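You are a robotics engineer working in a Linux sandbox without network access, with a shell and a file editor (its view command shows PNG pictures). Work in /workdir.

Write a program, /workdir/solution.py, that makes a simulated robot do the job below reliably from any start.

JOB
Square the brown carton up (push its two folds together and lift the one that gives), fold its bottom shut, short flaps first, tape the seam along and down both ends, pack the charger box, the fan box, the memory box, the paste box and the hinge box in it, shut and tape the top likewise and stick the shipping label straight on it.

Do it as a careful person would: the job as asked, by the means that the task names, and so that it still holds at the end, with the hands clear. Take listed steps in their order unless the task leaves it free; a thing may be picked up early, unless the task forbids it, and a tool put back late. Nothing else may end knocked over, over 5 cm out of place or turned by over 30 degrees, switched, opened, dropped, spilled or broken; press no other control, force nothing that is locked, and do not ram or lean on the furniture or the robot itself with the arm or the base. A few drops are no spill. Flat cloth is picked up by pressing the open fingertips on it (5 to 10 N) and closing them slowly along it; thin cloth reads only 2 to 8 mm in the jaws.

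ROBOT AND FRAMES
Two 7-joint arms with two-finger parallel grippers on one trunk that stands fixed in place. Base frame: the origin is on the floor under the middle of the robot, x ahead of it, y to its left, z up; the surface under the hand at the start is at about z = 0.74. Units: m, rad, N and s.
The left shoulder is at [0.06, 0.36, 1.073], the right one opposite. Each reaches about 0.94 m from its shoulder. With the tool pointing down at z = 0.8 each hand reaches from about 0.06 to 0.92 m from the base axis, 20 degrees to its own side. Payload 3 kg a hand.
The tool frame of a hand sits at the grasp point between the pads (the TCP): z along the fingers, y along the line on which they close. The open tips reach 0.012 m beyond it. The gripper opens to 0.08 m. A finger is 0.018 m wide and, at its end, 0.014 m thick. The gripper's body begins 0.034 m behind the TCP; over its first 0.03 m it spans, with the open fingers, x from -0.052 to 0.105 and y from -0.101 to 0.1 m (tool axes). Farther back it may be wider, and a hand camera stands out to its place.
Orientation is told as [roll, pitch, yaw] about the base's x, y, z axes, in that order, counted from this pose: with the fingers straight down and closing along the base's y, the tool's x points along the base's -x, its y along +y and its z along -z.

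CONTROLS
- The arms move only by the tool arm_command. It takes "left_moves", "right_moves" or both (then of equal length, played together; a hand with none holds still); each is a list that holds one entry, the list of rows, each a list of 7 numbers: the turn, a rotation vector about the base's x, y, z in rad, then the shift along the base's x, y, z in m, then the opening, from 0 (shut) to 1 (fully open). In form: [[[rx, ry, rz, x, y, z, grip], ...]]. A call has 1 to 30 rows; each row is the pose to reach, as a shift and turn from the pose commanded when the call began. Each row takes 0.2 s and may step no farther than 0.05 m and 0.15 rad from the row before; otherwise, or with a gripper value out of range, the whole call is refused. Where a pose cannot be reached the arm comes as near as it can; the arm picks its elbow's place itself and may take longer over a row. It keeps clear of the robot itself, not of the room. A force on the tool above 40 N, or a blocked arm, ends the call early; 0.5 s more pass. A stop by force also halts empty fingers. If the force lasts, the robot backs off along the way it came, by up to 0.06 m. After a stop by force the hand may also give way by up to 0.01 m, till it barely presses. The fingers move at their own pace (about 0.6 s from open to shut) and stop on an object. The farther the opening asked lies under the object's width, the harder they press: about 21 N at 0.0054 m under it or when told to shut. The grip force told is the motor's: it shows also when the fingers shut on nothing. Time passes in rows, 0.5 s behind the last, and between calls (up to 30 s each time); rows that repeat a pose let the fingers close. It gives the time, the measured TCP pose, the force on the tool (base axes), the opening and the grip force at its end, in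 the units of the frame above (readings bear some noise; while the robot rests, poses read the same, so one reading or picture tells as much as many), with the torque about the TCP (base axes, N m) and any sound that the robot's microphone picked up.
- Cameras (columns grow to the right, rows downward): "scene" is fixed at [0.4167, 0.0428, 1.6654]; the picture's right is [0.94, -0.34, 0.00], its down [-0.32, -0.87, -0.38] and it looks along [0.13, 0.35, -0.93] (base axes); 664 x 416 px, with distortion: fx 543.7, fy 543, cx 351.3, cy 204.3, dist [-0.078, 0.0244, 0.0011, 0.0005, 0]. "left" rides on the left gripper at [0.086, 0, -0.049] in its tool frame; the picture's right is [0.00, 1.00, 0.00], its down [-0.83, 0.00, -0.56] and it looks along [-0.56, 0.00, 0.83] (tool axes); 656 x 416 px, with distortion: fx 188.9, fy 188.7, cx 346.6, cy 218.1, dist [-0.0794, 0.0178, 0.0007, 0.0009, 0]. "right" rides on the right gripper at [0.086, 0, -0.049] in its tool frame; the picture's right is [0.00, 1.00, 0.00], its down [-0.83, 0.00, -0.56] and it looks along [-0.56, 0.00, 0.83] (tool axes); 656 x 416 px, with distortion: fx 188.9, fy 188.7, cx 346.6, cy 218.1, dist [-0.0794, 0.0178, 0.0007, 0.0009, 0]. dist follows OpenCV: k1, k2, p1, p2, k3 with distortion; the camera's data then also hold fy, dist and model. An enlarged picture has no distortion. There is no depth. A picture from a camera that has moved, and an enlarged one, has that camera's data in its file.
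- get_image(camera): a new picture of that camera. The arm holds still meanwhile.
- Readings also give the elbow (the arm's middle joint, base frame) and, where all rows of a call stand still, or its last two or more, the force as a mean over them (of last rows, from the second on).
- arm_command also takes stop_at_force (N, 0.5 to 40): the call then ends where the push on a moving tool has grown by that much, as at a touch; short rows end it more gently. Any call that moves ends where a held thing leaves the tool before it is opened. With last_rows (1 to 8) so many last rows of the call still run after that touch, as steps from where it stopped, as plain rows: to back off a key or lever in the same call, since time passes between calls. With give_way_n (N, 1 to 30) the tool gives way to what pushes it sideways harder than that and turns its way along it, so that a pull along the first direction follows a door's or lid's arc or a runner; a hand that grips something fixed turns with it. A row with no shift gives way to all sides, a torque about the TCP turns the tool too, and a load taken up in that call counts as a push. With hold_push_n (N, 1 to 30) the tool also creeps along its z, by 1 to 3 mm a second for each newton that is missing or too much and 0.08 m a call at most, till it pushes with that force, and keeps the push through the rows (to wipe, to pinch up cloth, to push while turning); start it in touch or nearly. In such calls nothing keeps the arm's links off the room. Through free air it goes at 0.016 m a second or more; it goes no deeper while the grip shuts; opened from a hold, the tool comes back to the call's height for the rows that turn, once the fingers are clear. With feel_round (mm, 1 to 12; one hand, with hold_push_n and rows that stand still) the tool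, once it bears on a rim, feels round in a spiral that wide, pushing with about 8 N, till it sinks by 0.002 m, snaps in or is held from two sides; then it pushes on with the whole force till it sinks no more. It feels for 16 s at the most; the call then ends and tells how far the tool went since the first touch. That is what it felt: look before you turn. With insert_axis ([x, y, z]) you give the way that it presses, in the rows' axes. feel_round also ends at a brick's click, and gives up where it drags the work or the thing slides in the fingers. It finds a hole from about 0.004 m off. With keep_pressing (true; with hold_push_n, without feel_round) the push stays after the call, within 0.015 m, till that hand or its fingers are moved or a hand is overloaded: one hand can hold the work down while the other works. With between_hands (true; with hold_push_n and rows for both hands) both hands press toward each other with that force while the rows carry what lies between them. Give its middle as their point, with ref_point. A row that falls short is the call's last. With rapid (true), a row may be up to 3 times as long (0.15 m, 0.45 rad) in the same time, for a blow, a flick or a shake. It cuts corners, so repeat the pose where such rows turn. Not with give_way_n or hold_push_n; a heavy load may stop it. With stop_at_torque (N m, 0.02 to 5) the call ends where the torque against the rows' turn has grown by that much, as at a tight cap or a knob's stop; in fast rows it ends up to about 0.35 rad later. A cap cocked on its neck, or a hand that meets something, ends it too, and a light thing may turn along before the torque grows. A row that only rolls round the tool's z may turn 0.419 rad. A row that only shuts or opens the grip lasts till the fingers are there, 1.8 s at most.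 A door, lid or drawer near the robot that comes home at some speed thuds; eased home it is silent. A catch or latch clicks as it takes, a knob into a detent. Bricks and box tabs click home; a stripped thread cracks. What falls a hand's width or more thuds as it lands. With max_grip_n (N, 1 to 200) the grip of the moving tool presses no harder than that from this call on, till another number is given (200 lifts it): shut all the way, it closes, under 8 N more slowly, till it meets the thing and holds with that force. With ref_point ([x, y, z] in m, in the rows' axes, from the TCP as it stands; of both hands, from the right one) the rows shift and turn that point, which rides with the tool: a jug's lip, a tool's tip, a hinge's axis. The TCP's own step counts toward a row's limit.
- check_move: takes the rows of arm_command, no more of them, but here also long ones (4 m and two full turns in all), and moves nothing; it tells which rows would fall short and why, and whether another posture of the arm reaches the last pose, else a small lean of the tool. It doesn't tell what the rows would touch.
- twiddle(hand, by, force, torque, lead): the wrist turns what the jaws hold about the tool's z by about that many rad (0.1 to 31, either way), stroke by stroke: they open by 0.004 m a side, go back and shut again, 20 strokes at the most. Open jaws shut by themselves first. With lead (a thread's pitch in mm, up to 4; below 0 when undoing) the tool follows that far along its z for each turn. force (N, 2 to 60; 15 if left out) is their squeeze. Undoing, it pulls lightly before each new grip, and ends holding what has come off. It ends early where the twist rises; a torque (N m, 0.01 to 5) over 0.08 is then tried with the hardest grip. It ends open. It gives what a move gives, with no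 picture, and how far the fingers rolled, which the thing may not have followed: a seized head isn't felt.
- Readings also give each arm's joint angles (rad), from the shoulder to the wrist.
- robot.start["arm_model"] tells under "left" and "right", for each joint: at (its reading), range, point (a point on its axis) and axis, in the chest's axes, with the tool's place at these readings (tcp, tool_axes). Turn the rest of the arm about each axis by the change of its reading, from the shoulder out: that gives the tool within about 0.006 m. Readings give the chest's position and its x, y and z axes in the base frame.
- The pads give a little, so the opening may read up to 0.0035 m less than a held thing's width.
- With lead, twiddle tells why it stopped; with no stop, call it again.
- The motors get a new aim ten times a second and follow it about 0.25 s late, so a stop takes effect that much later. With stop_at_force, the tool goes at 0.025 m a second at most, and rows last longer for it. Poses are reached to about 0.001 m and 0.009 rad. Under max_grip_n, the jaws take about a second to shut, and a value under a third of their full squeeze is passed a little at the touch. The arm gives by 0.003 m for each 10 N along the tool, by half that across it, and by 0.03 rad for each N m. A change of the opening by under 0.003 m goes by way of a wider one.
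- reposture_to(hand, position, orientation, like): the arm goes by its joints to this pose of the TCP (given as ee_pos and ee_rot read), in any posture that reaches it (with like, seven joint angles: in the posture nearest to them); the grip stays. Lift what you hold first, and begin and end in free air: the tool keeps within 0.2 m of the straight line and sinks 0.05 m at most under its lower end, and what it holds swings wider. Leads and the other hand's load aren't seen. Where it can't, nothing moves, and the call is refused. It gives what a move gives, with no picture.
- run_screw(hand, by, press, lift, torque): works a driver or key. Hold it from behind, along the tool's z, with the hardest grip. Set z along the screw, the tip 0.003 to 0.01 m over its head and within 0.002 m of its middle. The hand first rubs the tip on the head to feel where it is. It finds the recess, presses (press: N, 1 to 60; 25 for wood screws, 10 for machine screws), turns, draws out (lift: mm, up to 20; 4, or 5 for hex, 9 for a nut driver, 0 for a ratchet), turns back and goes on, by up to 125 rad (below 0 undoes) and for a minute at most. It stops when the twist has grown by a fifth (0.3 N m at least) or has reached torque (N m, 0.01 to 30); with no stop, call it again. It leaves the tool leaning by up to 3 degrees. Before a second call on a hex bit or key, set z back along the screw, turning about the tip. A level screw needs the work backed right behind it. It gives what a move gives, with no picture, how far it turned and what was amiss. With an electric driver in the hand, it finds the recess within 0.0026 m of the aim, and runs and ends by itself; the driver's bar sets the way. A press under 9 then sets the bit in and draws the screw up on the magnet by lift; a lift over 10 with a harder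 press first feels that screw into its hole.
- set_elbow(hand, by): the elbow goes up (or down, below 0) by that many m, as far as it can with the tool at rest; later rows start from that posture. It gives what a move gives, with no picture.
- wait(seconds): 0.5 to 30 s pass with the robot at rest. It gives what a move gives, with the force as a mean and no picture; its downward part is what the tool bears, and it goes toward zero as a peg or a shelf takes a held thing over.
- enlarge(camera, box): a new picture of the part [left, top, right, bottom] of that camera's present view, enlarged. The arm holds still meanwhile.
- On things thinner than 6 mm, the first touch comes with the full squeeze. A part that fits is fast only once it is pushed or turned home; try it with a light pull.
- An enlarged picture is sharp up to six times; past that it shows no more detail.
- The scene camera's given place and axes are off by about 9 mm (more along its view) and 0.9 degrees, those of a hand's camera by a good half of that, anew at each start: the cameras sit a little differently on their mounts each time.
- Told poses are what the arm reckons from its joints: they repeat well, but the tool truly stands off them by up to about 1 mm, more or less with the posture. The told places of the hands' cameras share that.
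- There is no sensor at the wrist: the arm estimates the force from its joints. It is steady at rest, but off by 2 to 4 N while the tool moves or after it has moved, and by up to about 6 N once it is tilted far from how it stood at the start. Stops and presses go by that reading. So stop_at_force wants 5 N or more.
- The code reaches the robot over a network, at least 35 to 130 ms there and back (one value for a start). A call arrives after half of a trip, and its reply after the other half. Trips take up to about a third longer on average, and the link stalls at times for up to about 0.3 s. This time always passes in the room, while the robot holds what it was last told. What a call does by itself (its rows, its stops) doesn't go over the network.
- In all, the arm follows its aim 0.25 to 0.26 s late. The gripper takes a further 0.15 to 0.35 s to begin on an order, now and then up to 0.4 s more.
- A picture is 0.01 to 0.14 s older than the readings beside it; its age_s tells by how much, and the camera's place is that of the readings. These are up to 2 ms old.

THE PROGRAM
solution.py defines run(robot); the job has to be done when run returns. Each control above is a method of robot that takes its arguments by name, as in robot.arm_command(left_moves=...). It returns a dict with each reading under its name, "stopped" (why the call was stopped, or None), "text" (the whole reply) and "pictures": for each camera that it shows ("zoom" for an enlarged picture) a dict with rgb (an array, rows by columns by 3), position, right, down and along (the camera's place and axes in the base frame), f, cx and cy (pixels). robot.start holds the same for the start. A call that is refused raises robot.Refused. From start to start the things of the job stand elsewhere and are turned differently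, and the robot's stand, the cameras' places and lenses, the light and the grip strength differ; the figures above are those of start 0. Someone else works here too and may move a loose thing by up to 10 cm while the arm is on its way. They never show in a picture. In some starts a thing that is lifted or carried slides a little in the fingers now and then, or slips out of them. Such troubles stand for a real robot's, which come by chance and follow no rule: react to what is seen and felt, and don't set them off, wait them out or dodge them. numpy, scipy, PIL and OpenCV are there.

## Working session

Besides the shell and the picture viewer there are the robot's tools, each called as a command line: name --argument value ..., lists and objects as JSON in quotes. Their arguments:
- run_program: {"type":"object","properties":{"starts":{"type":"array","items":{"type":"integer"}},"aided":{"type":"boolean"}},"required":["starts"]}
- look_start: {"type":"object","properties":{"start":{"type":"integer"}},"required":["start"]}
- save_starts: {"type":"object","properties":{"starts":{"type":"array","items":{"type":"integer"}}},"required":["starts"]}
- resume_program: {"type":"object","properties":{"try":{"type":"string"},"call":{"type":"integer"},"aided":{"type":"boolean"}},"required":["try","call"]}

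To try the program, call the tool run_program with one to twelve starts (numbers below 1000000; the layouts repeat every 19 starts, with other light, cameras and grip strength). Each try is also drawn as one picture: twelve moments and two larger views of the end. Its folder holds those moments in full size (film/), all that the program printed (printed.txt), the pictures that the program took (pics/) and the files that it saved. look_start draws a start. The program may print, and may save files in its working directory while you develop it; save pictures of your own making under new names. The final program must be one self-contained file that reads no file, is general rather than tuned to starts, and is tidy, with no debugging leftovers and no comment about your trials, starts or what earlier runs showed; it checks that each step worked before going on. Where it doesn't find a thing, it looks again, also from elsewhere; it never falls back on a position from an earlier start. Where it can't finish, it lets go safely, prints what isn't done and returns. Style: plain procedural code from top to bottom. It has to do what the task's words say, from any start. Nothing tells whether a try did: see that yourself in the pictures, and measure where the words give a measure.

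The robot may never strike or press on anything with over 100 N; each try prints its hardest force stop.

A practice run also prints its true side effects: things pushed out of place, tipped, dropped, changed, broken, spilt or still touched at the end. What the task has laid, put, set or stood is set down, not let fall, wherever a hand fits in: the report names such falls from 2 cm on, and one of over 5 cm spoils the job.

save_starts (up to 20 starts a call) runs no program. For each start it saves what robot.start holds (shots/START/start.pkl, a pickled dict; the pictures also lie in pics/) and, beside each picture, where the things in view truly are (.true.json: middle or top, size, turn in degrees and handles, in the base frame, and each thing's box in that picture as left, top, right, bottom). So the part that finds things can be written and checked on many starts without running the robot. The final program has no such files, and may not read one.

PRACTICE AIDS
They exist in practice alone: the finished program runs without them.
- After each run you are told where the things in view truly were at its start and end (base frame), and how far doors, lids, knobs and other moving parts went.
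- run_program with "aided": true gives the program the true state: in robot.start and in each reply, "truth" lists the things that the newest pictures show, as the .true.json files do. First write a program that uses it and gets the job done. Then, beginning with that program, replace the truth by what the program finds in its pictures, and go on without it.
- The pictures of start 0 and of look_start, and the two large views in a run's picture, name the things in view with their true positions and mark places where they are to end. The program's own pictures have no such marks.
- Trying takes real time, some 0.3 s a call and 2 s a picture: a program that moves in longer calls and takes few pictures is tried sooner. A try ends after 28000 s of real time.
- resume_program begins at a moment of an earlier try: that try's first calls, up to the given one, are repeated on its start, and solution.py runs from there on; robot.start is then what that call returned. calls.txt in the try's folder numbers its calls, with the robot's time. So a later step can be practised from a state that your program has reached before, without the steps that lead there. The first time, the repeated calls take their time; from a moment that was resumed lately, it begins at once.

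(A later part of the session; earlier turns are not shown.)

run_program --starts '[154,155,156,157,158,159,160,161,162,163,169,171]'

```text
start 154: the program ran to its end; ended at 884 s after 405 calls; force stops 0; side effects: none; picture: runs/081_start154/film.png
truly, at the start (base frame, m): charger box middle [0.722, 0.459, 0.755], turned 0.0 degrees; brown carton inside top [0.498, 0.205, 0.818], turned -106.0 degrees; fan box middle [0.756, 0.161, 0.751], turned -39.0 degrees; memory box middle [0.677, 0.375, 0.749], turned 98.0 degrees; paste box middle [0.766, 0.035, 0.752], turned -91.0 degrees; hinge box middle [0.678, -0.002, 0.752], turned -13.0 degrees; shipping label middle [0.487, 0.436, 0.815], turned -115.0 degrees; label feeder middle [0.51, 0.424, 0.777], turned -115.0 degrees; brown carton left bottom flap middle [0.47, 0.25, 0.748], turned to 0.0 degrees (shut 90.0, open 0.0); brown carton front bottom flap middle [0.456, 0.217, 0.742], turned to 0.0 degrees (shut 90.0, open 0.0); brown carton left wall middle [0.546, 0.227, 0.748], turned to 2.0 degrees (shut 90.0, open 0.0); brown carton back wall middle [0.494, 0.05, 0.751], turned to 178.0 degrees (shut 90.0, open 0.0); brown carton right wall middle [0.484, 0.016, 0.744], turned to 2.0 degrees (shut 90.0, open 0.0); brown carton left top flap middle [0.623, 0.205, 0.748], turned to 0.0 degrees (shut 90.0, open 0.0); brown carton right top flap middle [0.561, -0.007, 0.744], turned to -0.0 degrees (shut 90.0, open 0.0); brown carton back top flap middle [0.574, 0.026, 0.751], turned to 0.0 degrees (shut 90.0, open 0.0)
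truly, at the end (base frame, m): brown carton middle [0.476, 0.179, 0.787], turned 12.0 degrees; shipping label middle [0.486, 0.144, 0.835], turned -79.0 degrees; brown carton back top flap middle [0.501, 0.067, 0.833], turned to 90.3 degrees (shut 90.0, open 0.0); brown carton left top flap middle [0.42, 0.09, 0.829], turned to 90.0 degrees (shut 90.0, open 0.0); brown carton front top flap middle [0.484, 0.142, 0.833], turned to 90.3 degrees (shut 90.0, open 0.0); brown carton back wall middle [0.509, 0.029, 0.787], turned to 90.7 degrees (shut 90.0, open 0.0); brown carton right top flap middle [0.564, 0.119, 0.829], turned to 90.0 degrees (shut 90.0, open 0.0); label feeder middle [0.51, 0.424, 0.777], turned -115.0 degrees; red tape gun middle [0.555, -0.159, 0.769], turned 10.0 degrees; brown carton left wall middle [0.383, 0.081, 0.787], turned to 89.3 degrees (shut 90.0, open 0.0)
truly, parts that move: brown carton left bottom flap turns from 90 (shut) to 0 (open) degrees: 0 at the start, 0 to 149.2 on the way, 89.7 at the end; brown carton front bottom flap turns from 90 (shut) to 0 (open) degrees: 0 at the start, -0.1 to 90.3 on the way, 90 at the end; brown carton left wall turns from 90 (shut) to 0 (open) degrees: 2 at the start, 2 to 135 on the way, 89.3 at the end; brown carton back wall turns from 90 (shut) to 0 (open) degrees: 178 at the start, 45 to 178 on the way, 90.7 at the end; brown carton right wall turns from 90 (shut) to 0 (open) degrees: 2 at the start, 2 to 135 on the way, 89.3 at the end; brown carton left top flap turns from 90 (shut) to 0 (open) degrees: 0 at the start, -90.3 to 139.1 on the way, 90 at the end; brown carton right top flap turns from 90 (shut) to 0 (open) degrees: -0 at the start, -90.3 to 146.5 on the way, 90 at the end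; brown carton back top flap turns from 90 (shut) to 0 (open) degrees: 0 at the start, -81.1 to 90.3 on the way, 90.3 at the end
The carton is packed, taped and labelled.

start 155: the program ran to its end; ended at 941 s after 431 calls; force stops 0; side effects: none; picture: runs/081_start155/film.png
truly, at the start (base frame, m): charger box middle [0.721, 0.431, 0.755], turned 147.0 degrees; brown carton inside top [0.519, 0.195, 0.818], turned -99.0 degrees; fan box middle [0.741, 0.263, 0.751], turned -81.0 degrees; memory box middle [0.741, 0.159, 0.749], turned 110.0 degrees; paste box middle [0.749, 0.045, 0.752], turned 50.0 degrees; hinge box middle [0.87, -0.048, 0.752], turned -116.0 degrees; shipping label middle [0.527, 0.425, 0.815], turned -103.0 degrees; brown carton back wall middle [0.535, 0.041, 0.751], turned to 178.0 degrees (shut 90.0, open 0.0); brown carton back bottom flap middle [0.452, 0.055, 0.751], turned to 0.0 degrees (shut 90.0, open 0.0); label feeder middle [0.552, 0.419, 0.777], turned -103.0 degrees; brown carton back top flap middle [0.617, 0.028, 0.751], turned to 0.0 degrees (shut 90.0, open 0.0); red tape gun middle [0.602, -0.161, 0.769], turned 10.0 degrees; brown carton left bottom flap middle [0.485, 0.237, 0.748], turned to 0.0 degrees (shut 90.0, open 0.0); brown carton front bottom flap middle [0.476, 0.203, 0.742], turned to 0.0 degrees (shut 90.0, open 0.0); brown carton left wall middle [0.564, 0.224, 0.748], turned to 2.0 degrees (shut 90.0, open 0.0); brown carton front top flap middle [0.641, 0.176, 0.742], turned to 0.0 degrees (shut 90.0, open 0.0)
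truly, at the end (base frame, m): brown carton middle [0.53, 0.149, 0.787], turned 12.0 degrees; shipping label middle [0.541, 0.112, 0.835], turned -78.0 degrees; brown carton back top flap middle [0.555, 0.036, 0.833], turned to 90.3 degrees (shut 90.0, open 0.0); brown carton front top flap middle [0.538, 0.111, 0.833], turned to 90.3 degrees (shut 90.0, open 0.0); brown carton left top flap middle [0.474, 0.058, 0.829], turned to 90.0 degrees (shut 90.0, open 0.0); brown carton back wall middle [0.563, -0.001, 0.787], turned to 90.5 degrees (shut 90.0, open 0.0); brown carton right top flap middle [0.618, 0.089, 0.829], turned to 90.0 degrees (shut 90.0, open 0.0); label feeder middle [0.552, 0.419, 0.777], turned -103.0 degrees; red tape gun middle [0.604, -0.158, 0.769], turned 10.0 degrees; brown carton left wall middle [0.437, 0.05, 0.787], turned to 89.5 degrees (shut 90.0, open 0.0)
truly, parts that move: brown carton back wall turns from 90 (shut) to 0 (open) degrees: 178 at the start, 45 to 178 on the way, 90.5 at the end; brown carton back bottom flap turns from 90 (shut) to 0 (open) degrees: 0 at the start, -0.3 to 90.4 on the way, 90 at the end; brown carton back top flap turns from 90 (shut) to 0 (open) degrees: 0 at the start, -81.1 to 90.3 on the way, 90.3 at the end; brown carton left bottom flap turns from 90 (shut) to 0 (open) degrees: 0 at the start, 0 to 152 on the way, 89.7 at the end; brown carton front bottom flap turns from 90 (shut) to 0 (open) degrees: 0 at the start, -0.3 to 90.4 on the way, 90 at the end; brown carton left wall turns from 90 (shut) to 0 (open) degrees: 2 at the start, 2 to 135 on the way, 89.5 at the end; brown carton front top flap turns from 90 (shut) to 0 (open) degrees: 0 at the start, -81.6 to 90.3 on the way, 90.3 at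 the end; brown carton left top flap turns from 90 (shut) to 0 (open) degrees: 0 at the start, -90.4 to 139 on the way, 90 at the end
Trouble in packing the charger box: stopped in row 7 (left hand): the held thing left the tool; the commanded pose is now the measured one.
The carton is packed, taped and labelled.

start 156: the program ran to its end; ended at 961 s after 438 calls; force stops 1, the hardest at 40 N; side effects: none; picture: runs/081_start156/film.png
truly, at the start (base frame, m): brown carton middle [0.563, 0.215, 0.742], turned -90.0 degrees; charger box middle [0.719, 0.427, 0.755], turned -117.0 degrees; brown carton inside top [0.523, 0.215, 0.818], turned -90.0 degrees; fan box middle [0.748, 0.235, 0.751], turned -88.0 degrees; memory box middle [0.798, 0.144, 0.749], turned 82.0 degrees; paste box middle [0.777, 0.043, 0.752], turned -27.0 degrees; hinge box middle [0.733, 0.304, 0.752], turned 160.0 degrees; shipping label middle [0.573, 0.44, 0.815], turned -90.0 degrees; brown carton right bottom flap middle [0.483, 0.03, 0.744], turned to -0.0 degrees (shut 90.0, open 0.0); brown carton back bottom flap middle [0.479, 0.065, 0.751], turned to 0.0 degrees (shut 90.0, open 0.0); brown carton right wall middle [0.563, 0.03, 0.744], turned to 2.0 degrees (shut 90.0, open 0.0); brown carton back wall middle [0.563, 0.065, 0.751], turned to 178.0 degrees (shut 90.0, open 0.0); red tape gun middle [0.602, -0.161, 0.769], turned 10.0 degrees; label feeder middle [0.599, 0.44, 0.777], turned -90.0 degrees; brown carton back top flap middle [0.647, 0.065, 0.751], turned to 0.0 degrees (shut 90.0, open 0.0); brown carton left bottom flap middle [0.483, 0.25, 0.748], turned to 0.0 degrees (shut 90.0, open 0.0)
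truly, at the end (base frame, m): brown carton middle [0.52, 0.161, 0.787], turned 12.0 degrees; shipping label middle [0.529, 0.123, 0.835], turned -78.0 degrees; brown carton back top flap middle [0.544, 0.049, 0.833], turned to 90.3 degrees (shut 90.0, open 0.0); brown carton front top flap middle [0.528, 0.124, 0.833], turned to 90.3 degrees (shut 90.0, open 0.0); brown carton left top flap middle [0.464, 0.071, 0.829], turned to 90.5 degrees (shut 90.0, open 0.0); brown carton back wall middle [0.552, 0.011, 0.787], turned to 90.3 degrees (shut 90.0, open 0.0); brown carton right top flap middle [0.608, 0.101, 0.829], turned to 90.0 degrees (shut 90.0, open 0.0); red tape gun middle [0.603, -0.159, 0.769], turned 10.0 degrees; label feeder middle [0.599, 0.44, 0.777], turned -90.0 degrees; brown carton left wall middle [0.426, 0.063, 0.787], turned to 89.7 degrees (shut 90.0, open 0.0)
truly, parts that move: brown carton right bottom flap turns from 90 (shut) to 0 (open) degrees: -0 at the start, -0 to 147.7 on the way, 89.7 at the end; brown carton back bottom flap turns from 90 (shut) to 0 (open) degrees: 0 at the start, -0.3 to 90.4 on the way, 90 at the end; brown carton right wall turns from 90 (shut) to 0 (open) degrees: 2 at the start, 2 to 135 on the way, 89.7 at the end; brown carton back wall turns from 90 (shut) to 0 (open) degrees: 178 at the start, 45 to 178 on the way, 90.3 at the end; brown carton back top flap turns from 90 (shut) to 0 (open) degrees: 0 at the start, -80.4 to 90.3 on the way, 90.3 at the end; brown carton left bottom flap turns from 90 (shut) to 0 (open) degrees: 0 at the start, 0 to 150.5 on the way, 89.7 at the end; brown carton front bottom flap turns from 90 (shut) to 0 (open) degrees: 0 at the start, -0.5 to 90.4 on the way, 90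 at the end; brown carton left wall turns from 90 (shut) to 0 (open) degrees: 2 at the start, 2 to 135 on the way, 89.7 at the end
The carton is packed, taped and labelled.

start 157: the program ran to its end; ended at 606 s after 309 calls; force stops 0; side effects: none; picture: runs/081_start157/film.png
truly, at the start (base frame, m): brown carton middle [0.365, 0.233, 0.742], turned -77.0 degrees; charger box middle [0.582, 0.419, 0.755], turned 109.0 degrees; brown carton inside top [0.326, 0.224, 0.818], turned -77.0 degrees; fan box middle [0.623, 0.301, 0.751], turned 170.0 degrees; memory box middle [0.551, 0.234, 0.749], turned -85.0 degrees; paste box middle [0.651, 0.159, 0.752], turned 90.0 degrees; hinge box middle [0.64, 0.059, 0.752], turned 50.0 degrees; shipping label middle [0.411, 0.455, 0.815], turned -92.0 degrees; label feeder middle [0.437, 0.454, 0.777], turned -92.0 degrees; brown carton back top flap middle [0.479, 0.105, 0.751], turned to 0.0 degrees (shut 90.0, open 0.0); brown carton back wall middle [0.398, 0.086, 0.751], turned to 178.0 degrees (shut 90.0, open 0.0); red tape gun middle [0.452, -0.111, 0.769], turned 10.0 degrees; brown carton back bottom flap middle [0.316, 0.068, 0.751], turned to 0.0 degrees (shut 90.0, open 0.0); brown carton left top flap middle [0.435, 0.284, 0.748], turned to 0.0 degrees (shut 90.0, open 0.0); brown carton front top flap middle [0.446, 0.251, 0.742], turned to 0.0 degrees (shut 90.0, open 0.0); brown carton left wall middle [0.357, 0.267, 0.748], turned to 2.0 degrees (shut 90.0, open 0.0)
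truly, at the end (base frame, m): brown carton middle [0.369, 0.234, 0.861], turned -160.0 degrees; charger box middle [0.582, 0.419, 0.755], turned 109.0 degrees; brown carton inside top [0.396, 0.162, 0.901], turned -160.0 degrees; fan box middle [0.623, 0.301, 0.751], turned 170.0 degrees; memory box middle [0.551, 0.234, 0.749], turned -85.0 degrees; paste box middle [0.651, 0.159, 0.752], turned 90.0 degrees; hinge box middle [0.64, 0.059, 0.752], turned 50.0 degrees; shipping label middle [0.411, 0.455, 0.815], turned -92.0 degrees; brown carton back bottom flap middle [0.406, 0.124, 0.907], turned to 90.3 degrees (shut 90.0, open 0.0); brown carton front bottom flap middle [0.382, 0.198, 0.907], turned to 90.3 degrees (shut 90.0, open 0.0); brown carton back wall middle [0.419, 0.088, 0.861], turned to 91.3 degrees (shut 90.0, open 0.0); brown carton left bottom flap middle [0.463, 0.187, 0.903], turned to 90.8 degrees (shut 90.0, open 0.0); brown carton right bottom flap middle [0.325, 0.135, 0.903], turned to 90.4 degrees (shut 90.0, open 0.0); brown carton left wall middle [0.499, 0.2, 0.861], turned to 88.7 degrees (shut 90.0, open 0.0); brown carton right wall middle [0.289, 0.122, 0.861], turned to 88.7 degrees (shut 90.0, open 0.0); brown carton back top flap middle [0.419, 0.089, 0.778], turned to 1.2 degrees (shut 90.0, open 0.0)
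truly, parts that move: brown carton back top flap turns from 90 (shut) to 0 (open) degrees: 0 at the start, 0 to 1.7 on the way, 1.2 at the end; brown carton back wall turns from 90 (shut) to 0 (open) degrees: 178 at the start, 45 to 178 on the way, 91.3 at the end; brown carton back bottom flap turns from 90 (shut) to 0 (open) degrees: 0 at the start, -0.5 to 90.4 on the way, 90.3 at the end; brown carton left top flap turns from 90 (shut) to 0 (open) degrees: 0 at the start, 0 to 0.3 on the way, 0.3 at the end; brown carton front top flap turns from 90 (shut) to 0 (open) degrees: 0 at the start, 0 to 2.1 on the way, 0.9 at the end; brown carton left wall turns from 90 (shut) to 0 (open) degrees: 2 at the start, 2 to 135.1 on the way, 88.7 at the end; brown carton left bottom flap turns from 90 (shut) to 0 (open) degrees: 0 at the start, 0 to 150 on the way, 90.8 at the end; brown carton front bottom flap turns from 90 (shut) to 0 (open) degrees: 0 at the start, -0.3 to 90.4 on the way, 90.3 at the end
Trouble in turning the carton over: left hand out of reach, approached as far as the arm can row 2 (row 2: joint 4 at its end (1 is at the shoulder); short by 0.017 m and 0.035 rad).
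Trouble in turning the carton over: left hand out of reach, approached as far as the arm can row 2 (row 2: joint 4 at its end (1 is at the shoulder); short by 0.017 m and 0.035 rad).
Trouble in turning the carton over: left hand out of reach, approached as far as the arm can row 2 (row 2: joint 4 at its end (1 is at the shoulder); short by 0.017 m and 0.035 rad).
Trouble in turning the carton over: left hand out of reach, approached as far as the arm can row 2 (row 2: joint 4 at its end (1 is at the shoulder); short by 0.016 m and 0.035 rad).
Trouble in turning the carton over: left hand out of reach, approached as far as the arm can row 2 (row 2: joint 4 at its end (1 is at the shoulder); short by 0.017 m and 0.035 rad).
Trouble in turning the carton over: left hand out of reach, approached as far as the arm can row 2 (row 2: joint 4 at its end (1 is at the shoulder); short by 0.015 m and 0.035 rad).
Trouble in turning the carton over: left hand out of reach, approached as far as the arm can row 2 (row 2: joint 4 at its end (1 is at the shoulder); short by 0.017 m and 0.035 rad).
Trouble in turning the carton over: left hand out of reach, approached as far as the arm can row 2 (row 2: joint 4 at its end (1 is at the shoulder); short by 0.016 m and 0.035 rad).
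Trouble in turning the carton over: left hand out of reach, approached as far as the arm can row 2 (row 2: joint 4 at its end (1 is at the shoulder); short by 0.017 m and 0.035 rad).
Not done: turning the carton over, packing the memory box, packing the paste box, packing the charger box, packing the fan box, packing the hinge box, folding the top, taping the top, sticking the label on, pressing the label down.

start 158: the program ran to its end; ended at 929 s after 419 calls; force stops 0; side effects: none; picture: runs/081_start158/film.png
truly, at the start (base frame, m): charger box middle [0.682, 0.391, 0.755], turned 0.0 degrees; brown carton inside top [0.476, 0.176, 0.818], turned -111.0 degrees; fan box middle [0.726, 0.243, 0.751], turned -53.0 degrees; memory box middle [0.694, 0.128, 0.749], turned -86.0 degrees; paste box middle [0.756, 0.124, 0.752], turned -90.0 degrees; hinge box middle [0.661, 0.012, 0.752], turned -23.0 degrees; shipping label middle [0.45, 0.432, 0.815], turned -99.0 degrees; brown carton back top flap middle [0.537, -0.008, 0.751], turned to 0.0 degrees (shut 90.0, open 0.0); brown carton right top flap middle [0.521, -0.04, 0.744], turned to -0.0 degrees (shut 90.0, open 0.0); brown carton back wall middle [0.459, 0.022, 0.751], turned to 178.0 degrees (shut 90.0, open 0.0); brown carton right wall middle [0.446, -0.011, 0.744], turned to 2.0 degrees (shut 90.0, open 0.0); red tape gun middle [0.552, -0.161, 0.769], turned 10.0 degrees; brown carton front top flap middle [0.591, 0.132, 0.742], turned to 0.0 degrees (shut 90.0, open 0.0); brown carton back bottom flap middle [0.381, 0.052, 0.751], turned to 0.0 degrees (shut 90.0, open 0.0); brown carton left top flap middle [0.6, 0.166, 0.748], turned to 0.0 degrees (shut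 90.0, open 0.0); brown carton right bottom flap middle [0.372, 0.018, 0.744], turned to -0.0 degrees (shut 90.0, open 0.0)
truly, at the end (base frame, m): brown carton middle [0.472, 0.193, 0.787], turned 12.0 degrees; shipping label middle [0.48, 0.156, 0.835], turned -78.0 degrees; brown carton front top flap middle [0.48, 0.156, 0.833], turned to 90.3 degrees (shut 90.0, open 0.0); brown carton back top flap middle [0.497, 0.081, 0.833], turned to 90.3 degrees (shut 90.0, open 0.0); brown carton right top flap middle [0.561, 0.133, 0.829], turned to 90.4 degrees (shut 90.0, open 0.0); brown carton left top flap middle [0.416, 0.103, 0.829], turned to 90.9 degrees (shut 90.0, open 0.0); brown carton back wall middle [0.505, 0.043, 0.787], turned to 90.7 degrees (shut 90.0, open 0.0); label feeder middle [0.475, 0.428, 0.777], turned -99.0 degrees; red tape gun middle [0.551, -0.16, 0.769], turned 10.0 degrees; brown carton right wall middle [0.598, 0.141, 0.787], turned to 89.3 degrees (shut 90.0, open 0.0); brown carton left wall middle [0.379, 0.095, 0.787], turned to 89.3 degrees (shut 90.0, open 0.0)
truly, parts that move: brown carton back top flap turns from 90 (shut) to 0 (open) degrees: 0 at the start, -81 to 90.4 on the way, 90.3 at the end; brown carton right top flap turns from 90 (shut) to 0 (open) degrees: -0 at the start, -90.3 to 146.4 on the way, 90.4 at the end; brown carton back wall turns from 90 (shut) to 0 (open) degrees: 178 at the start, 45 to 178 on the way, 90.7 at the end; brown carton right wall turns from 90 (shut) to 0 (open) degrees: 2 at the start, 2 to 135 on the way, 89.3 at the end; brown carton front top flap turns from 90 (shut) to 0 (open) degrees: 0 at the start, -81.1 to 90.4 on the way, 90.3 at the end; brown carton back bottom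 flap turns from 90 (shut) to 0 (open) degrees: 0 at the start, 0 to 90.4 on the way, 90 at the end; brown carton left top flap turns from 90 (shut) to 0 (open) degrees: 0 at the start, -90.2 to 149.9 on the way, 90.9 at the end; brown carton right bottom flap turns from 90 (shut) to 0 (open) degrees: -0 at the start, -0 to 148.8 on the way, 89.7 at the end
The carton is packed, taped and labelled.

start 159: the program ran to its end; ended at 951 s after 443 calls; force stops 0; side effects: none; picture: runs/081_start159/film.png
truly, at the start (base frame, m): brown carton middle [0.536, 0.172, 0.742], turned -77.0 degrees; charger box middle [0.628, 0.446, 0.755], turned -50.0 degrees; brown carton inside top [0.497, 0.164, 0.818], turned -77.0 degrees; fan box middle [0.752, 0.233, 0.751], turned -162.0 degrees; memory box middle [0.698, 0.135, 0.749], turned -89.0 degrees; paste box middle [0.765, 0.103, 0.752], turned 90.0 degrees; hinge box middle [0.766, 0.0, 0.752], turned 84.0 degrees; shipping label middle [0.416, 0.42, 0.815], turned -100.0 degrees; brown carton back bottom flap middle [0.487, 0.008, 0.751], turned to 0.0 degrees (shut 90.0, open 0.0); red tape gun middle [0.552, -0.161, 0.769], turned 10.0 degrees; brown carton back wall middle [0.569, 0.026, 0.751], turned to 178.0 degrees (shut 90.0, open 0.0); label feeder middle [0.442, 0.415, 0.777], turned -100.0 degrees; brown carton back top flap middle [0.65, 0.044, 0.751], turned to 0.0 degrees (shut 90.0, open 0.0); brown carton front bottom flap middle [0.454, 0.154, 0.742], turned to 0.0 degrees (shut 90.0, open 0.0); red plug middle [0.578, -0.311, 0.745], turned -90.0 degrees; brown carton left bottom flap middle [0.45, 0.189, 0.748], turned to 0.0 degrees (shut 90.0, open 0.0)
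truly, at the end (base frame, m): brown carton middle [0.5, 0.156, 0.787], turned 12.0 degrees; shipping label middle [0.509, 0.119, 0.835], turned -78.0 degrees; brown carton back top flap middle [0.525, 0.043, 0.833], turned to 90.2 degrees (shut 90.0, open 0.0); brown carton left top flap middle [0.444, 0.066, 0.829], turned to 90.0 degrees (shut 90.0, open 0.0); brown carton front top flap middle [0.508, 0.118, 0.833], turned to 90.3 degrees (shut 90.0, open 0.0); brown carton back wall middle [0.532, 0.006, 0.787], turned to 90.6 degrees (shut 90.0, open 0.0); brown carton right top flap middle [0.588, 0.095, 0.829], turned to 90.0 degrees (shut 90.0, open 0.0); label feeder middle [0.442, 0.415, 0.777], turned -100.0 degrees; red tape gun middle [0.555, -0.16, 0.769], turned 10.0 degrees; brown carton left wall middle [0.407, 0.058, 0.787], turned to 89.4 degrees (shut 90.0, open 0.0); brown carton right wall middle [0.626, 0.103, 0.787], turned to 89.4 degrees (shut 90.0, open 0.0)
truly, parts that move: brown carton back bottom flap turns from 90 (shut) to 0 (open) degrees: 0 at the start, -0.1 to 90.3 on the way, 90 at the end; brown carton back wall turns from 90 (shut) to 0 (open) degrees: 178 at the start, 45 to 178 on the way, 90.6 at the end; brown carton back top flap turns from 90 (shut) to 0 (open) degrees: 0 at the start, -80.5 to 90.3 on the way, 90.2 at the end; brown carton front bottom flap turns from 90 (shut) to 0 (open) degrees: 0 at the start, -0.3 to 90.3 on the way, 90 at the end; brown carton left bottom flap turns from 90 (shut) to 0 (open) degrees: 0 at the start, 0 to 149.2 on the way, 89.7 at the end; brown carton left wall turns from 90 (shut) to 0 (open) degrees: 2 at the start, 2 to 135 on the way, 89.4 at the end; brown carton left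 top flap turns from 90 (shut) to 0 (open) degrees: 0 at the start, -90.9 to 136.8 on the way, 90 at the end; brown carton front top flap turns from 90 (shut) to 0 (open) degrees: 0 at the start, -80.6 to 90.3 on the way, 90.3 at the end
Trouble in packing the charger box: stopped in row 7 (left hand): the held thing left the tool; the commanded pose is now the measured one.
The carton is packed, taped and labelled.

start 160: the program ran to its end; ended at 1011 s after 455 calls; force stops 1, the hardest at 40 N; side effects: none; picture: runs/081_start160/film.png
truly, at the start (base frame, m): charger box middle [0.661, 0.237, 0.755], turned 88.0 degrees; brown carton inside top [0.448, 0.208, 0.818], turned -96.0 degrees; fan box middle [0.733, 0.195, 0.751], turned -175.0 degrees; memory box middle [0.712, 0.11, 0.749], turned -15.0 degrees; paste box middle [0.711, 0.033, 0.752], turned 3.0 degrees; hinge box middle [0.71, -0.023, 0.752], turned -13.0 degrees; shipping label middle [0.551, 0.442, 0.815], turned -103.0 degrees; brown carton right top flap middle [0.547, 0.011, 0.744], turned to -0.0 degrees (shut 90.0, open 0.0); red tape gun middle [0.552, -0.161, 0.769], turned 10.0 degrees; brown carton back top flap middle [0.555, 0.046, 0.751], turned to 0.0 degrees (shut 90.0, open 0.0); brown carton right wall middle [0.468, 0.019, 0.744], turned to 2.0 degrees (shut 90.0, open 0.0); brown carton back wall middle [0.472, 0.054, 0.751], turned to 178.0 degrees (shut 90.0, open 0.0); brown carton right bottom flap middle [0.388, 0.028, 0.744], turned to -0.0 degrees (shut 90.0, open 0.0); brown carton back bottom flap middle [0.388, 0.063, 0.751], turned to 0.0 degrees (shut 90.0, open 0.0); brown carton front top flap middle [0.571, 0.195, 0.742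], turned to 0.0 degrees (shut 90.0, open 0.0); label feeder middle [0.576, 0.436, 0.777], turned -103.0 degrees
truly, at the end (base frame, m): brown carton middle [0.47, 0.164, 0.787], turned 12.0 degrees; shipping label middle [0.481, 0.125, 0.835], turned -79.0 degrees; brown carton back top flap middle [0.495, 0.052, 0.833], turned to 90.2 degrees (shut 90.0, open 0.0); brown carton left top flap middle [0.414, 0.075, 0.829], turned to 90.0 degrees (shut 90.0, open 0.0); brown carton front top flap middle [0.478, 0.127, 0.833], turned to 90.3 degrees (shut 90.0, open 0.0); brown carton back wall middle [0.503, 0.014, 0.787], turned to 90.9 degrees (shut 90.0, open 0.0); brown carton right top flap middle [0.559, 0.104, 0.829], turned to 90.0 degrees (shut 90.0, open 0.0); red tape gun middle [0.554, -0.159, 0.769], turned 10.0 degrees; brown carton left wall middle [0.377, 0.067, 0.787], turned to 89.1 degrees (shut 90.0, open 0.0); label feeder middle [0.576, 0.436, 0.777], turned -103.0 degrees
truly, parts that move: brown carton right top flap turns from 90 (shut) to 0 (open) degrees: -0 at the start, -88.8 to 146.5 on the way, 90 at the end; brown carton back top flap turns from 90 (shut) to 0 (open) degrees: 0 at the start, -80.7 to 90.3 on the way, 90.2 at the end; brown carton right wall turns from 90 (shut) to 0 (open) degrees: 2 at the start, 2 to 135 on the way, 89.1 at the end; brown carton back wall turns from 90 (shut) to 0 (open) degrees: 178 at the start, 45 to 178 on the way, 90.9 at the end; brown carton right bottom flap turns from 90 (shut) to 0 (open) degrees: -0 at the start, -0 to 152.5 on the way, 89.7 at the end; brown carton back bottom flap turns from 90 (shut) to 0 (open) degrees: 0 at the start, -0.1 to 90.3 on the way, 90 at the end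; brown carton front top flap turns from 90 (shut) to 0 (open) degrees: 0 at the start, -80.7 to 90.3 on the way, 90.3 at the end; brown carton left bottom flap turns from 90 (shut) to 0 (open) degrees: 0 at the start, 0 to 146.2 on the way, 89.7 at the end
Trouble in folding the top: stopped in row 7 (left hand): the force on the tool passed its limit at 40 N (the readings are from after the stop); the commanded pose is now the measured one.
The carton is packed, taped and labelled.

start 161: the program ran to its end; ended at 878 s after 410 calls; force stops 0; side effects: none; picture: runs/081_start161/film.png
truly, at the start (base frame, m): charger box middle [0.69, 0.435, 0.755], turned -115.0 degrees; brown carton inside top [0.484, 0.294, 0.818], turned -102.0 degrees; fan box middle [0.716, 0.255, 0.751], turned -127.0 degrees; memory box middle [0.684, 0.166, 0.749], turned 9.0 degrees; paste box middle [0.692, 0.085, 0.752], turned -24.0 degrees; hinge box middle [0.741, 0.016, 0.752], turned 1.0 degrees; shipping label middle [0.541, 0.493, 0.815], turned -96.0 degrees; red tape gun middle [0.552, -0.111, 0.769], turned 10.0 degrees; brown carton right top flap middle [0.562, 0.088, 0.744], turned to -0.0 degrees (shut 90.0, open 0.0); label feeder middle [0.566, 0.491, 0.777], turned -96.0 degrees; brown carton left bottom flap middle [0.452, 0.337, 0.748], turned to 0.0 degrees (shut 90.0, open 0.0); brown carton back top flap middle [0.574, 0.121, 0.751], turned to 0.0 degrees (shut 90.0, open 0.0); brown carton front bottom flap middle [0.441, 0.303, 0.742], turned to 0.0 degrees (shut 90.0, open 0.0); brown carton left wall middle [0.53, 0.32, 0.748], turned to 2.0 degrees (shut 90.0, open 0.0); brown carton right wall middle [0.484, 0.104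, 0.744], turned to 2.0 degrees (shut 90.0, open 0.0); red plug middle [0.578, -0.261, 0.745], turned -90.0 degrees
truly, at the end (base frame, m): brown carton middle [0.476, 0.229, 0.787], turned 12.0 degrees; shipping label middle [0.486, 0.192, 0.835], turned -78.0 degrees; brown carton back top flap middle [0.501, 0.116, 0.833], turned to 90.2 degrees (shut 90.0, open 0.0); brown carton front top flap middle [0.484, 0.191, 0.833], turned to 90.3 degrees (shut 90.0, open 0.0); brown carton left top flap middle [0.42, 0.139, 0.829], turned to 90.0 degrees (shut 90.0, open 0.0); brown carton back wall middle [0.509, 0.079, 0.787], turned to 90.5 degrees (shut 90.0, open 0.0); brown carton right top flap middle [0.564, 0.169, 0.829], turned to 90.0 degrees (shut 90.0, open 0.0); label feeder middle [0.566, 0.491, 0.777], turned -96.0 degrees; red tape gun middle [0.55, -0.11, 0.769], turned 9.0 degrees; brown carton left wall middle [0.383, 0.13, 0.787], turned to 89.5 degrees (shut 90.0, open 0.0)
truly, parts that move: brown carton right top flap turns from 90 (shut) to 0 (open) degrees: -0 at the start, -90.3 to 146.5 on the way, 90 at the end; brown carton left bottom flap turns from 90 (shut) to 0 (open) degrees: 0 at the start, 0 to 152.6 on the way, 89.7 at the end; brown carton back top flap turns from 90 (shut) to 0 (open) degrees: 0 at the start, -80.1 to 90.3 on the way, 90.2 at the end; brown carton front bottom flap turns from 90 (shut) to 0 (open) degrees: 0 at the start, -0.5 to 90.3 on the way, 90 at the end; brown carton left wall turns from 90 (shut) to 0 (open) degrees: 2 at the start, 2 to 135 on the way, 89.5 at the end; brown carton right wall turns from 90 (shut) to 0 (open) degrees: 2 at the start, 2 to 135 on the way, 89.5 at the end; brown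 carton left top flap turns from 90 (shut) to 0 (open) degrees: 0 at the start, -90.3 to 138.9 on the way, 90 at the end; brown carton front top flap turns from 90 (shut) to 0 (open) degrees: 0 at the start, -81 to 90.3 on the way, 90.3 at the end
The carton is packed, taped and labelled.

start 162: the program ran to its end; ended at 1065 s after 498 calls; force stops 0; side effects: none; picture: runs/081_start162/film.png
truly, at the start (base frame, m): brown carton middle [0.47, 0.203, 0.742], turned -75.0 degrees; charger box middle [0.746, 0.383, 0.755], turned 171.0 degrees; brown carton inside top [0.432, 0.193, 0.818], turned -75.0 degrees; fan box middle [0.692, 0.241, 0.751], turned -162.0 degrees; memory box middle [0.726, 0.135, 0.749], turned -178.0 degrees; paste box middle [0.654, 0.109, 0.752], turned -91.0 degrees; hinge box middle [0.761, 0.04, 0.752], turned 13.0 degrees; shipping label middle [0.438, 0.447, 0.815], turned -86.0 degrees; label feeder middle [0.464, 0.449, 0.777], turned -86.0 degrees; brown carton left wall middle [0.461, 0.237, 0.748], turned to 2.0 degrees (shut 90.0, open 0.0); brown carton left bottom flap middle [0.383, 0.216, 0.748], turned to 0.0 degrees (shut 90.0, open 0.0); brown carton back bottom flap middle [0.428, 0.037, 0.751], turned to 0.0 degrees (shut 90.0, open 0.0); brown carton right bottom flap middle [0.441, 0.004, 0.744], turned to -0.0 degrees (shut 90.0, open 0.0); brown carton left top flap middle [0.538, 0.258, 0.748], turned to 0.0 degrees (shut 90.0, open 0.0); brown carton front bottom flap middle [0.389, 0.181, 0.742], turned to 0.0 degrees (shut 90.0, open 0.0); brown carton right wall middle [0.518, 0.024, 0.744], turned to 2.0 degrees (shut 90.0, open 0.0)
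truly, at the end (base frame, m): brown carton middle [0.477, 0.191, 0.787], turned 13.0 degrees; shipping label middle [0.488, 0.151, 0.835], turned -78.0 degrees; brown carton front top flap middle [0.486, 0.154, 0.833], turned to 90.3 degrees (shut 90.0, open 0.0); brown carton back top flap middle [0.505, 0.079, 0.833], turned to 90.3 degrees (shut 90.0, open 0.0); brown carton right top flap middle [0.567, 0.132, 0.829], turned to 90.4 degrees (shut 90.0, open 0.0); brown carton left top flap middle [0.423, 0.1, 0.828], turned to 91.1 degrees (shut 90.0, open 0.0); brown carton back wall middle [0.514, 0.042, 0.787], turned to 90.9 degrees (shut 90.0, open 0.0); red tape gun middle [0.554, -0.159, 0.769], turned 10.0 degrees; label feeder middle [0.464, 0.449, 0.777], turned -86.0 degrees; brown carton right wall middle [0.604, 0.141, 0.787], turned to 89.1 degrees (shut 90.0, open 0.0); brown carton left wall middle [0.386, 0.091, 0.787], turned to 89.1 degrees (shut 90.0, open 0.0)
truly, parts that move: brown carton left wall turns from 90 (shut) to 0 (open) degrees: 2 at the start, 2 to 135 on the way, 89.1 at the end; brown carton left bottom flap turns from 90 (shut) to 0 (open) degrees: 0 at the start, 0 to 149.8 on the way, 89.7 at the end; brown carton back bottom flap turns from 90 (shut) to 0 (open) degrees: 0 at the start, -0.5 to 90.3 on the way, 90 at the end; brown carton right bottom flap turns from 90 (shut) to 0 (open) degrees: -0 at the start, -0 to 148.9 on the way, 89.7 at the end; brown carton left top flap turns from 90 (shut) to 0 (open) degrees: 0 at the start, -90.2 to 150.3 on the way, 91.1 at the end; brown carton front bottom flap turns from 90 (shut) to 0 (open) degrees: 0 at the start, -0.5 to 90.3 on the way, 90 at the end; brown carton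 right wall turns from 90 (shut) to 0 (open) degrees: 2 at the start, 2 to 135 on the way, 89.1 at the end; brown carton front top flap turns from 90 (shut) to 0 (open) degrees: 0 at the start, -80.8 to 90.4 on the way, 90.3 at the end
Trouble in taping the top: stopped in row 23 (right hand): the held thing left the tool; the commanded pose is now the measured one.
The carton is packed, taped and labelled.

start 163: the program ran to its end; ended at 822 s after 418 calls; force stops 0; side effects: none; picture: runs/081_start163/film.png
truly, at the start (base frame, m): charger box middle [0.74, 0.43, 0.755], turned -105.0 degrees; brown carton inside top [0.481, 0.251, 0.818], turned -94.0 degrees; fan box middle [0.718, 0.297, 0.751], turned -64.0 degrees; memory box middle [0.769, 0.175, 0.749], turned -79.0 degrees; paste box middle [0.736, 0.087, 0.752], turned 26.0 degrees; hinge box middle [0.716, 0.016, 0.752], turned -9.0 degrees; shipping label middle [0.587, 0.506, 0.815], turned -104.0 degrees; brown carton left bottom flap middle [0.443, 0.289, 0.748], turned to 0.0 degrees (shut 90.0, open 0.0); brown carton back wall middle [0.51, 0.098, 0.751], turned to 178.0 degrees (shut 90.0, open 0.0); brown carton front bottom flap middle [0.437, 0.254, 0.742], turned to 0.0 degrees (shut 90.0, open 0.0); brown carton back bottom flap middle [0.426, 0.104, 0.751], turned to 0.0 degrees (shut 90.0, open 0.0); brown carton back top flap middle [0.593, 0.092, 0.751], turned to 0.0 degrees (shut 90.0, open 0.0); brown carton left wall middle [0.523, 0.283, 0.748], turned to 2.0 degrees (shut 90.0, open 0.0); red tape gun middle [0.602, -0.111, 0.769], turned 10.0 degrees; label feeder middle [0.613, 0.5, 0.777], turned -104.0 degrees; brown carton left top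 flap middle [0.603, 0.277, 0.748], turned to 0.0 degrees (shut 90.0, open 0.0)
truly, at the end (base frame, m): brown carton middle [0.501, 0.241, 0.861], turned -164.0 degrees; charger box middle [0.74, 0.43, 0.755], turned -105.0 degrees; brown carton inside top [0.522, 0.167, 0.901], turned -164.0 degrees; fan box middle [0.718, 0.297, 0.751], turned -64.0 degrees; memory box middle [0.769, 0.175, 0.749], turned -79.0 degrees; paste box middle [0.736, 0.087, 0.752], turned 26.0 degrees; hinge box middle [0.716, 0.016, 0.752], turned -9.0 degrees; shipping label middle [0.587, 0.506, 0.815], turned -104.0 degrees; brown carton front bottom flap middle [0.51, 0.211, 0.93], turned to 53.3 degrees (shut 90.0, open 0.0); brown carton right bottom flap middle [0.448, 0.144, 0.904], turned to 89.4 degrees (shut 90.0, open 0.0); brown carton back bottom flap middle [0.528, 0.12, 0.93], turned to 53.3 degrees (shut 90.0, open 0.0); brown carton left bottom flap middle [0.59, 0.187, 0.903], turned to 90.9 degrees (shut 90.0, open 0.0); brown carton back wall middle [0.537, 0.091, 0.861], turned to 92.6 degrees (shut 90.0, open 0.0); brown carton left wall middle [0.627, 0.196, 0.861], turned to 87.4 degrees (shut 90.0, open 0.0); brown carton front top flap middle [0.502, 0.24, 0.778], turned to 1.6 degrees (shut 90.0, open 0.0); red tape gun middle [0.605, -0.087, 0.769], turned 10.0 degrees
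truly, parts that move: brown carton left bottom flap turns from 90 (shut) to 0 (open) degrees: 0 at the start, 0 to 150.2 on the way, 90.9 at the end; brown carton back wall turns from 90 (shut) to 0 (open) degrees: 178 at the start, 45 to 178 on the way, 92.6 at the end; brown carton front bottom flap turns from 90 (shut) to 0 (open) degrees: 0 at the start, -0.3 to 90.4 on the way, 53.3 at the end; brown carton back bottom flap turns from 90 (shut) to 0 (open) degrees: 0 at the start, -0.4 to 90.3 on the way, 53.3 at the end; brown carton back top flap turns from 90 (shut) to 0 (open) degrees: 0 at the start, 0 to 1.8 on the way, 0.5 at the end; brown carton left wall turns from 90 (shut) to 0 (open) degrees: 2 at the start, 2 to 135 on the way, 87.4 at the end; brown carton left top flap turns from 90 (shut) to 0 (open) degrees: 0 at the start, 0 to 0.3 on the way, 0.3 at the end; brown carton front top flap turns from 90 (shut) to 0 (open) degrees: 0 at the start, 0 to 1.7 on the way, 1.6 at the end
Trouble in taping the bottom: right hand out of reach, approached as far as the arm can row 30 (row 30: the arm is stretched; short by 0.017 m and 0.087 rad).
Trouble in taping the bottom: right hand out of reach, approached as far as the arm can row 30 (row 30: the arm is stretched; short by 0.017 m and 0.087 rad).
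Trouble in taping the bottom: right hand out of reach, approached as far as the arm can row 30 (row 30: the arm is stretched; short by 0.016 m and 0.087 rad).
Trouble in taping the bottom: right hand out of reach, approached as far as the arm can row 30 (row 30: the arm is stretched; short by 0.016 m and 0.07 rad).
Trouble in taping the bottom: right hand out of reach, approached as far as the arm can row 30 (row 30: the arm is stretched; short by 0.023 m and 0.122 rad).
Trouble in taping the bottom: right hand out of reach, approached as far as the arm can row 30 (row 30: the arm is stretched; short by 0.019 m and 0.087 rad).
Trouble in taping the bottom: right hand out of reach, approached as far as the arm can row 30 (row 30: the arm is stretched; short by 0.019 m and 0.087 rad).
Trouble in taping the bottom: right hand out of reach, approached as far as the arm can row 30 (row 30: the arm is stretched; short by 0.019 m and 0.087 rad).
Trouble in taping the bottom: right hand out of reach, approached as far as the arm can row 30 (row 30: the arm is stretched; short by 0.021 m and 0.105 rad).
Not done: taping the bottom, turning the carton over, packing the memory box, packing the paste box, packing the charger box, packing the fan box, packing the hinge box, folding the top, taping the top, sticking the label on, pressing the label down.

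start 169: the program ran to its end; ended at 1128 s after 521 calls; force stops 0; side effects: none; picture: runs/081_start169/film.png
truly, at the start (base frame, m): charger box middle [0.768, 0.398, 0.755], turned 93.0 degrees; brown carton inside top [0.588, 0.218, 0.818], turned -87.0 degrees; fan box middle [0.803, 0.243, 0.751], turned -81.0 degrees; memory box middle [0.815, 0.129, 0.749], turned 178.0 degrees; paste box middle [0.813, 0.059, 0.752], turned -15.0 degrees; hinge box middle [0.827, -0.003, 0.752], turned 1.0 degrees; shipping label middle [0.596, 0.428, 0.815], turned -90.0 degrees; label feeder middle [0.622, 0.428, 0.777], turned -90.0 degrees; yellow lead middle [0.569, -0.466, 0.743]; brown carton left bottom flap middle [0.546, 0.251, 0.748], turned to 0.0 degrees (shut 90.0, open 0.0); brown carton left wall middle [0.626, 0.255, 0.748], turned to 2.0 degrees (shut 90.0, open 0.0); brown carton front bottom flap middle [0.543, 0.216, 0.742], turned to 0.0 degrees (shut 90.0, open 0.0); brown carton left top flap middle [0.705, 0.258, 0.748], turned to 0.0 degrees (shut 90.0, open 0.0); red lead middle [0.569, -0.343, 0.743]; blue plug middle [0.678, -0.559, 0.744], turned -90.0 degrees; yellow plug middle [0.679, -0.497, 0.746], turned -90.0 degrees
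truly, at the end (base frame, m): brown carton middle [0.544, 0.14, 0.787], turned 12.0 degrees; shipping label middle [0.553, 0.1, 0.835], turned -78.0 degrees; brown carton back top flap middle [0.569, 0.027, 0.833], turned to 90.2 degrees (shut 90.0, open 0.0); brown carton front top flap middle [0.552, 0.103, 0.833], turned to 90.3 degrees (shut 90.0, open 0.0); brown carton left top flap middle [0.488, 0.05, 0.829], turned to 90.0 degrees (shut 90.0, open 0.0); brown carton back wall middle [0.577, -0.01, 0.787], turned to 90.6 degrees (shut 90.0, open 0.0); brown carton right top flap middle [0.632, 0.08, 0.829], turned to 90.0 degrees (shut 90.0, open 0.0); red tape gun middle [0.655, -0.161, 0.769], turned 11.0 degrees; label feeder middle [0.622, 0.428, 0.777], turned -90.0 degrees; brown carton left wall middle [0.451, 0.042, 0.787], turned to 89.4 degrees (shut 90.0, open 0.0); brown carton right wall middle [0.67, 0.088, 0.787], turned to 89.4 degrees (shut 90.0, open 0.0)
truly, parts that move: brown carton left bottom flap turns from 90 (shut) to 0 (open) degrees: 0 at the start, 0 to 148.2 on the way, 89.7 at the end; brown carton left wall turns from 90 (shut) to 0 (open) degrees: 2 at the start, 2 to 135 on the way, 89.4 at the end; brown carton front bottom flap turns from 90 (shut) to 0 (open) degrees: 0 at the start, -0.5 to 90.3 on the way, 90 at the end; brown carton left top flap turns from 90 (shut) to 0 (open) degrees: 0 at the start, -89.7 to 139 on the way, 90 at the end; brown carton front top flap turns from 90 (shut) to 0 (open) degrees: 0 at the start, -80.9 to 90.3 on the way, 90.3 at the end; brown carton back bottom flap turns from 90 (shut) to 0 (open) degrees: 0 at the start, -0.2 to 90.3 on the way, 90 at the end; brown carton right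 bottom flap turns from 90 (shut) to 0 (open) degrees: -0 at the start, -0 to 147.1 on the way, 89.7 at the end; brown carton back wall turns from 90 (shut) to 0 (open) degrees: 178 at the start, 45 to 178 on the way, 90.6 at the end
Trouble in taping the bottom: stopped in row 9 (right hand): the held thing left the tool; the commanded pose is now the measured one.
Trouble in packing the fan box: the jaws do not close on the fan box.
The carton is packed, taped and labelled.

start 171: the program ran to its end; ended at 917 s after 413 calls; force stops 0; side effects: none; picture: runs/081_start171/film.png
truly, at the start (base frame, m): charger box middle [0.693, 0.482, 0.755], turned -118.0 degrees; brown carton inside top [0.461, 0.328, 0.818], turned -86.0 degrees; fan box middle [0.666, 0.35, 0.751], turned -119.0 degrees; memory box middle [0.695, 0.254, 0.749], turned -87.0 degrees; paste box middle [0.771, 0.342, 0.752], turned 101.0 degrees; hinge box middle [0.692, 0.128, 0.752], turned -57.0 degrees; shipping label middle [0.421, 0.53, 0.815], turned -75.0 degrees; red tape gun middle [0.552, -0.061, 0.769], turned 10.0 degrees; brown carton right wall middle [0.512, 0.146, 0.744], turned to 2.0 degrees (shut 90.0, open 0.0); brown carton back wall middle [0.51, 0.181, 0.751], turned to 178.0 degrees (shut 90.0, open 0.0); brown carton back bottom flap middle [0.426, 0.176, 0.751], turned to 0.0 degrees (shut 90.0, open 0.0); label feeder middle [0.446, 0.537, 0.777], turned -75.0 degrees; brown carton back top flap middle [0.594, 0.187, 0.751], turned to 0.0 degrees (shut 90.0, open 0.0); brown carton left bottom flap middle [0.418, 0.361, 0.748], turned to 0.0 degrees (shut 90.0, open 0.0); brown carton front bottom flap middle [0.417, 0.325,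 0.742], turned to 0.0 degrees (shut 90.0, open 0.0); brown carton left wall middle [0.498, 0.366, 0.748], turned to 2.0 degrees (shut 90.0, open 0.0)
truly, at the end (base frame, m): brown carton middle [0.48, 0.26, 0.787], turned 12.0 degrees; shipping label middle [0.487, 0.222, 0.835], turned -79.0 degrees; brown carton back top flap middle [0.504, 0.147, 0.833], turned to 90.3 degrees (shut 90.0, open 0.0); brown carton front top flap middle [0.488, 0.223, 0.833], turned to 90.3 degrees (shut 90.0, open 0.0); brown carton left top flap middle [0.423, 0.17, 0.829], turned to 90.9 degrees (shut 90.0, open 0.0); brown carton back wall middle [0.511, 0.11, 0.787], turned to 90.2 degrees (shut 90.0, open 0.0); brown carton right top flap middle [0.568, 0.2, 0.829], turned to 90.5 degrees (shut 90.0, open 0.0); red tape gun middle [0.554, -0.059, 0.769], turned 9.0 degrees; label feeder middle [0.446, 0.537, 0.777], turned -75.0 degrees; brown carton left wall middle [0.386, 0.162, 0.787], turned to 89.8 degrees (shut 90.0, open 0.0)
truly, parts that move: brown carton right wall turns from 90 (shut) to 0 (open) degrees: 2 at the start, 2 to 100.8 on the way, 89.7 at the end; brown carton back wall turns from 90 (shut) to 0 (open) degrees: 178 at the start, 45 to 178 on the way, 90.2 at the end; brown carton back bottom flap turns from 90 (shut) to 0 (open) degrees: 0 at the start, -0.4 to 90.3 on the way, 90 at the end; brown carton back top flap turns from 90 (shut) to 0 (open) degrees: 0 at the start, -79.9 to 90.4 on the way, 90.3 at the end; brown carton left bottom flap turns from 90 (shut) to 0 (open) degrees: 0 at the start, 0 to 148.4 on the way, 89.7 at the end; brown carton front bottom flap turns from 90 (shut) to 0 (open) degrees: 0 at the start, -0.3 to 90.3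 on the way, 90 at the end; brown carton left wall turns from 90 (shut) to 0 (open) degrees: 2 at the start, 2 to 135 on the way, 89.8 at the end; brown carton left top flap turns from 90 (shut) to 0 (open) degrees: 0 at the start, -90.4 to 149.8 on the way, 90.9 at the end
The carton is packed, taped and labelled.
```

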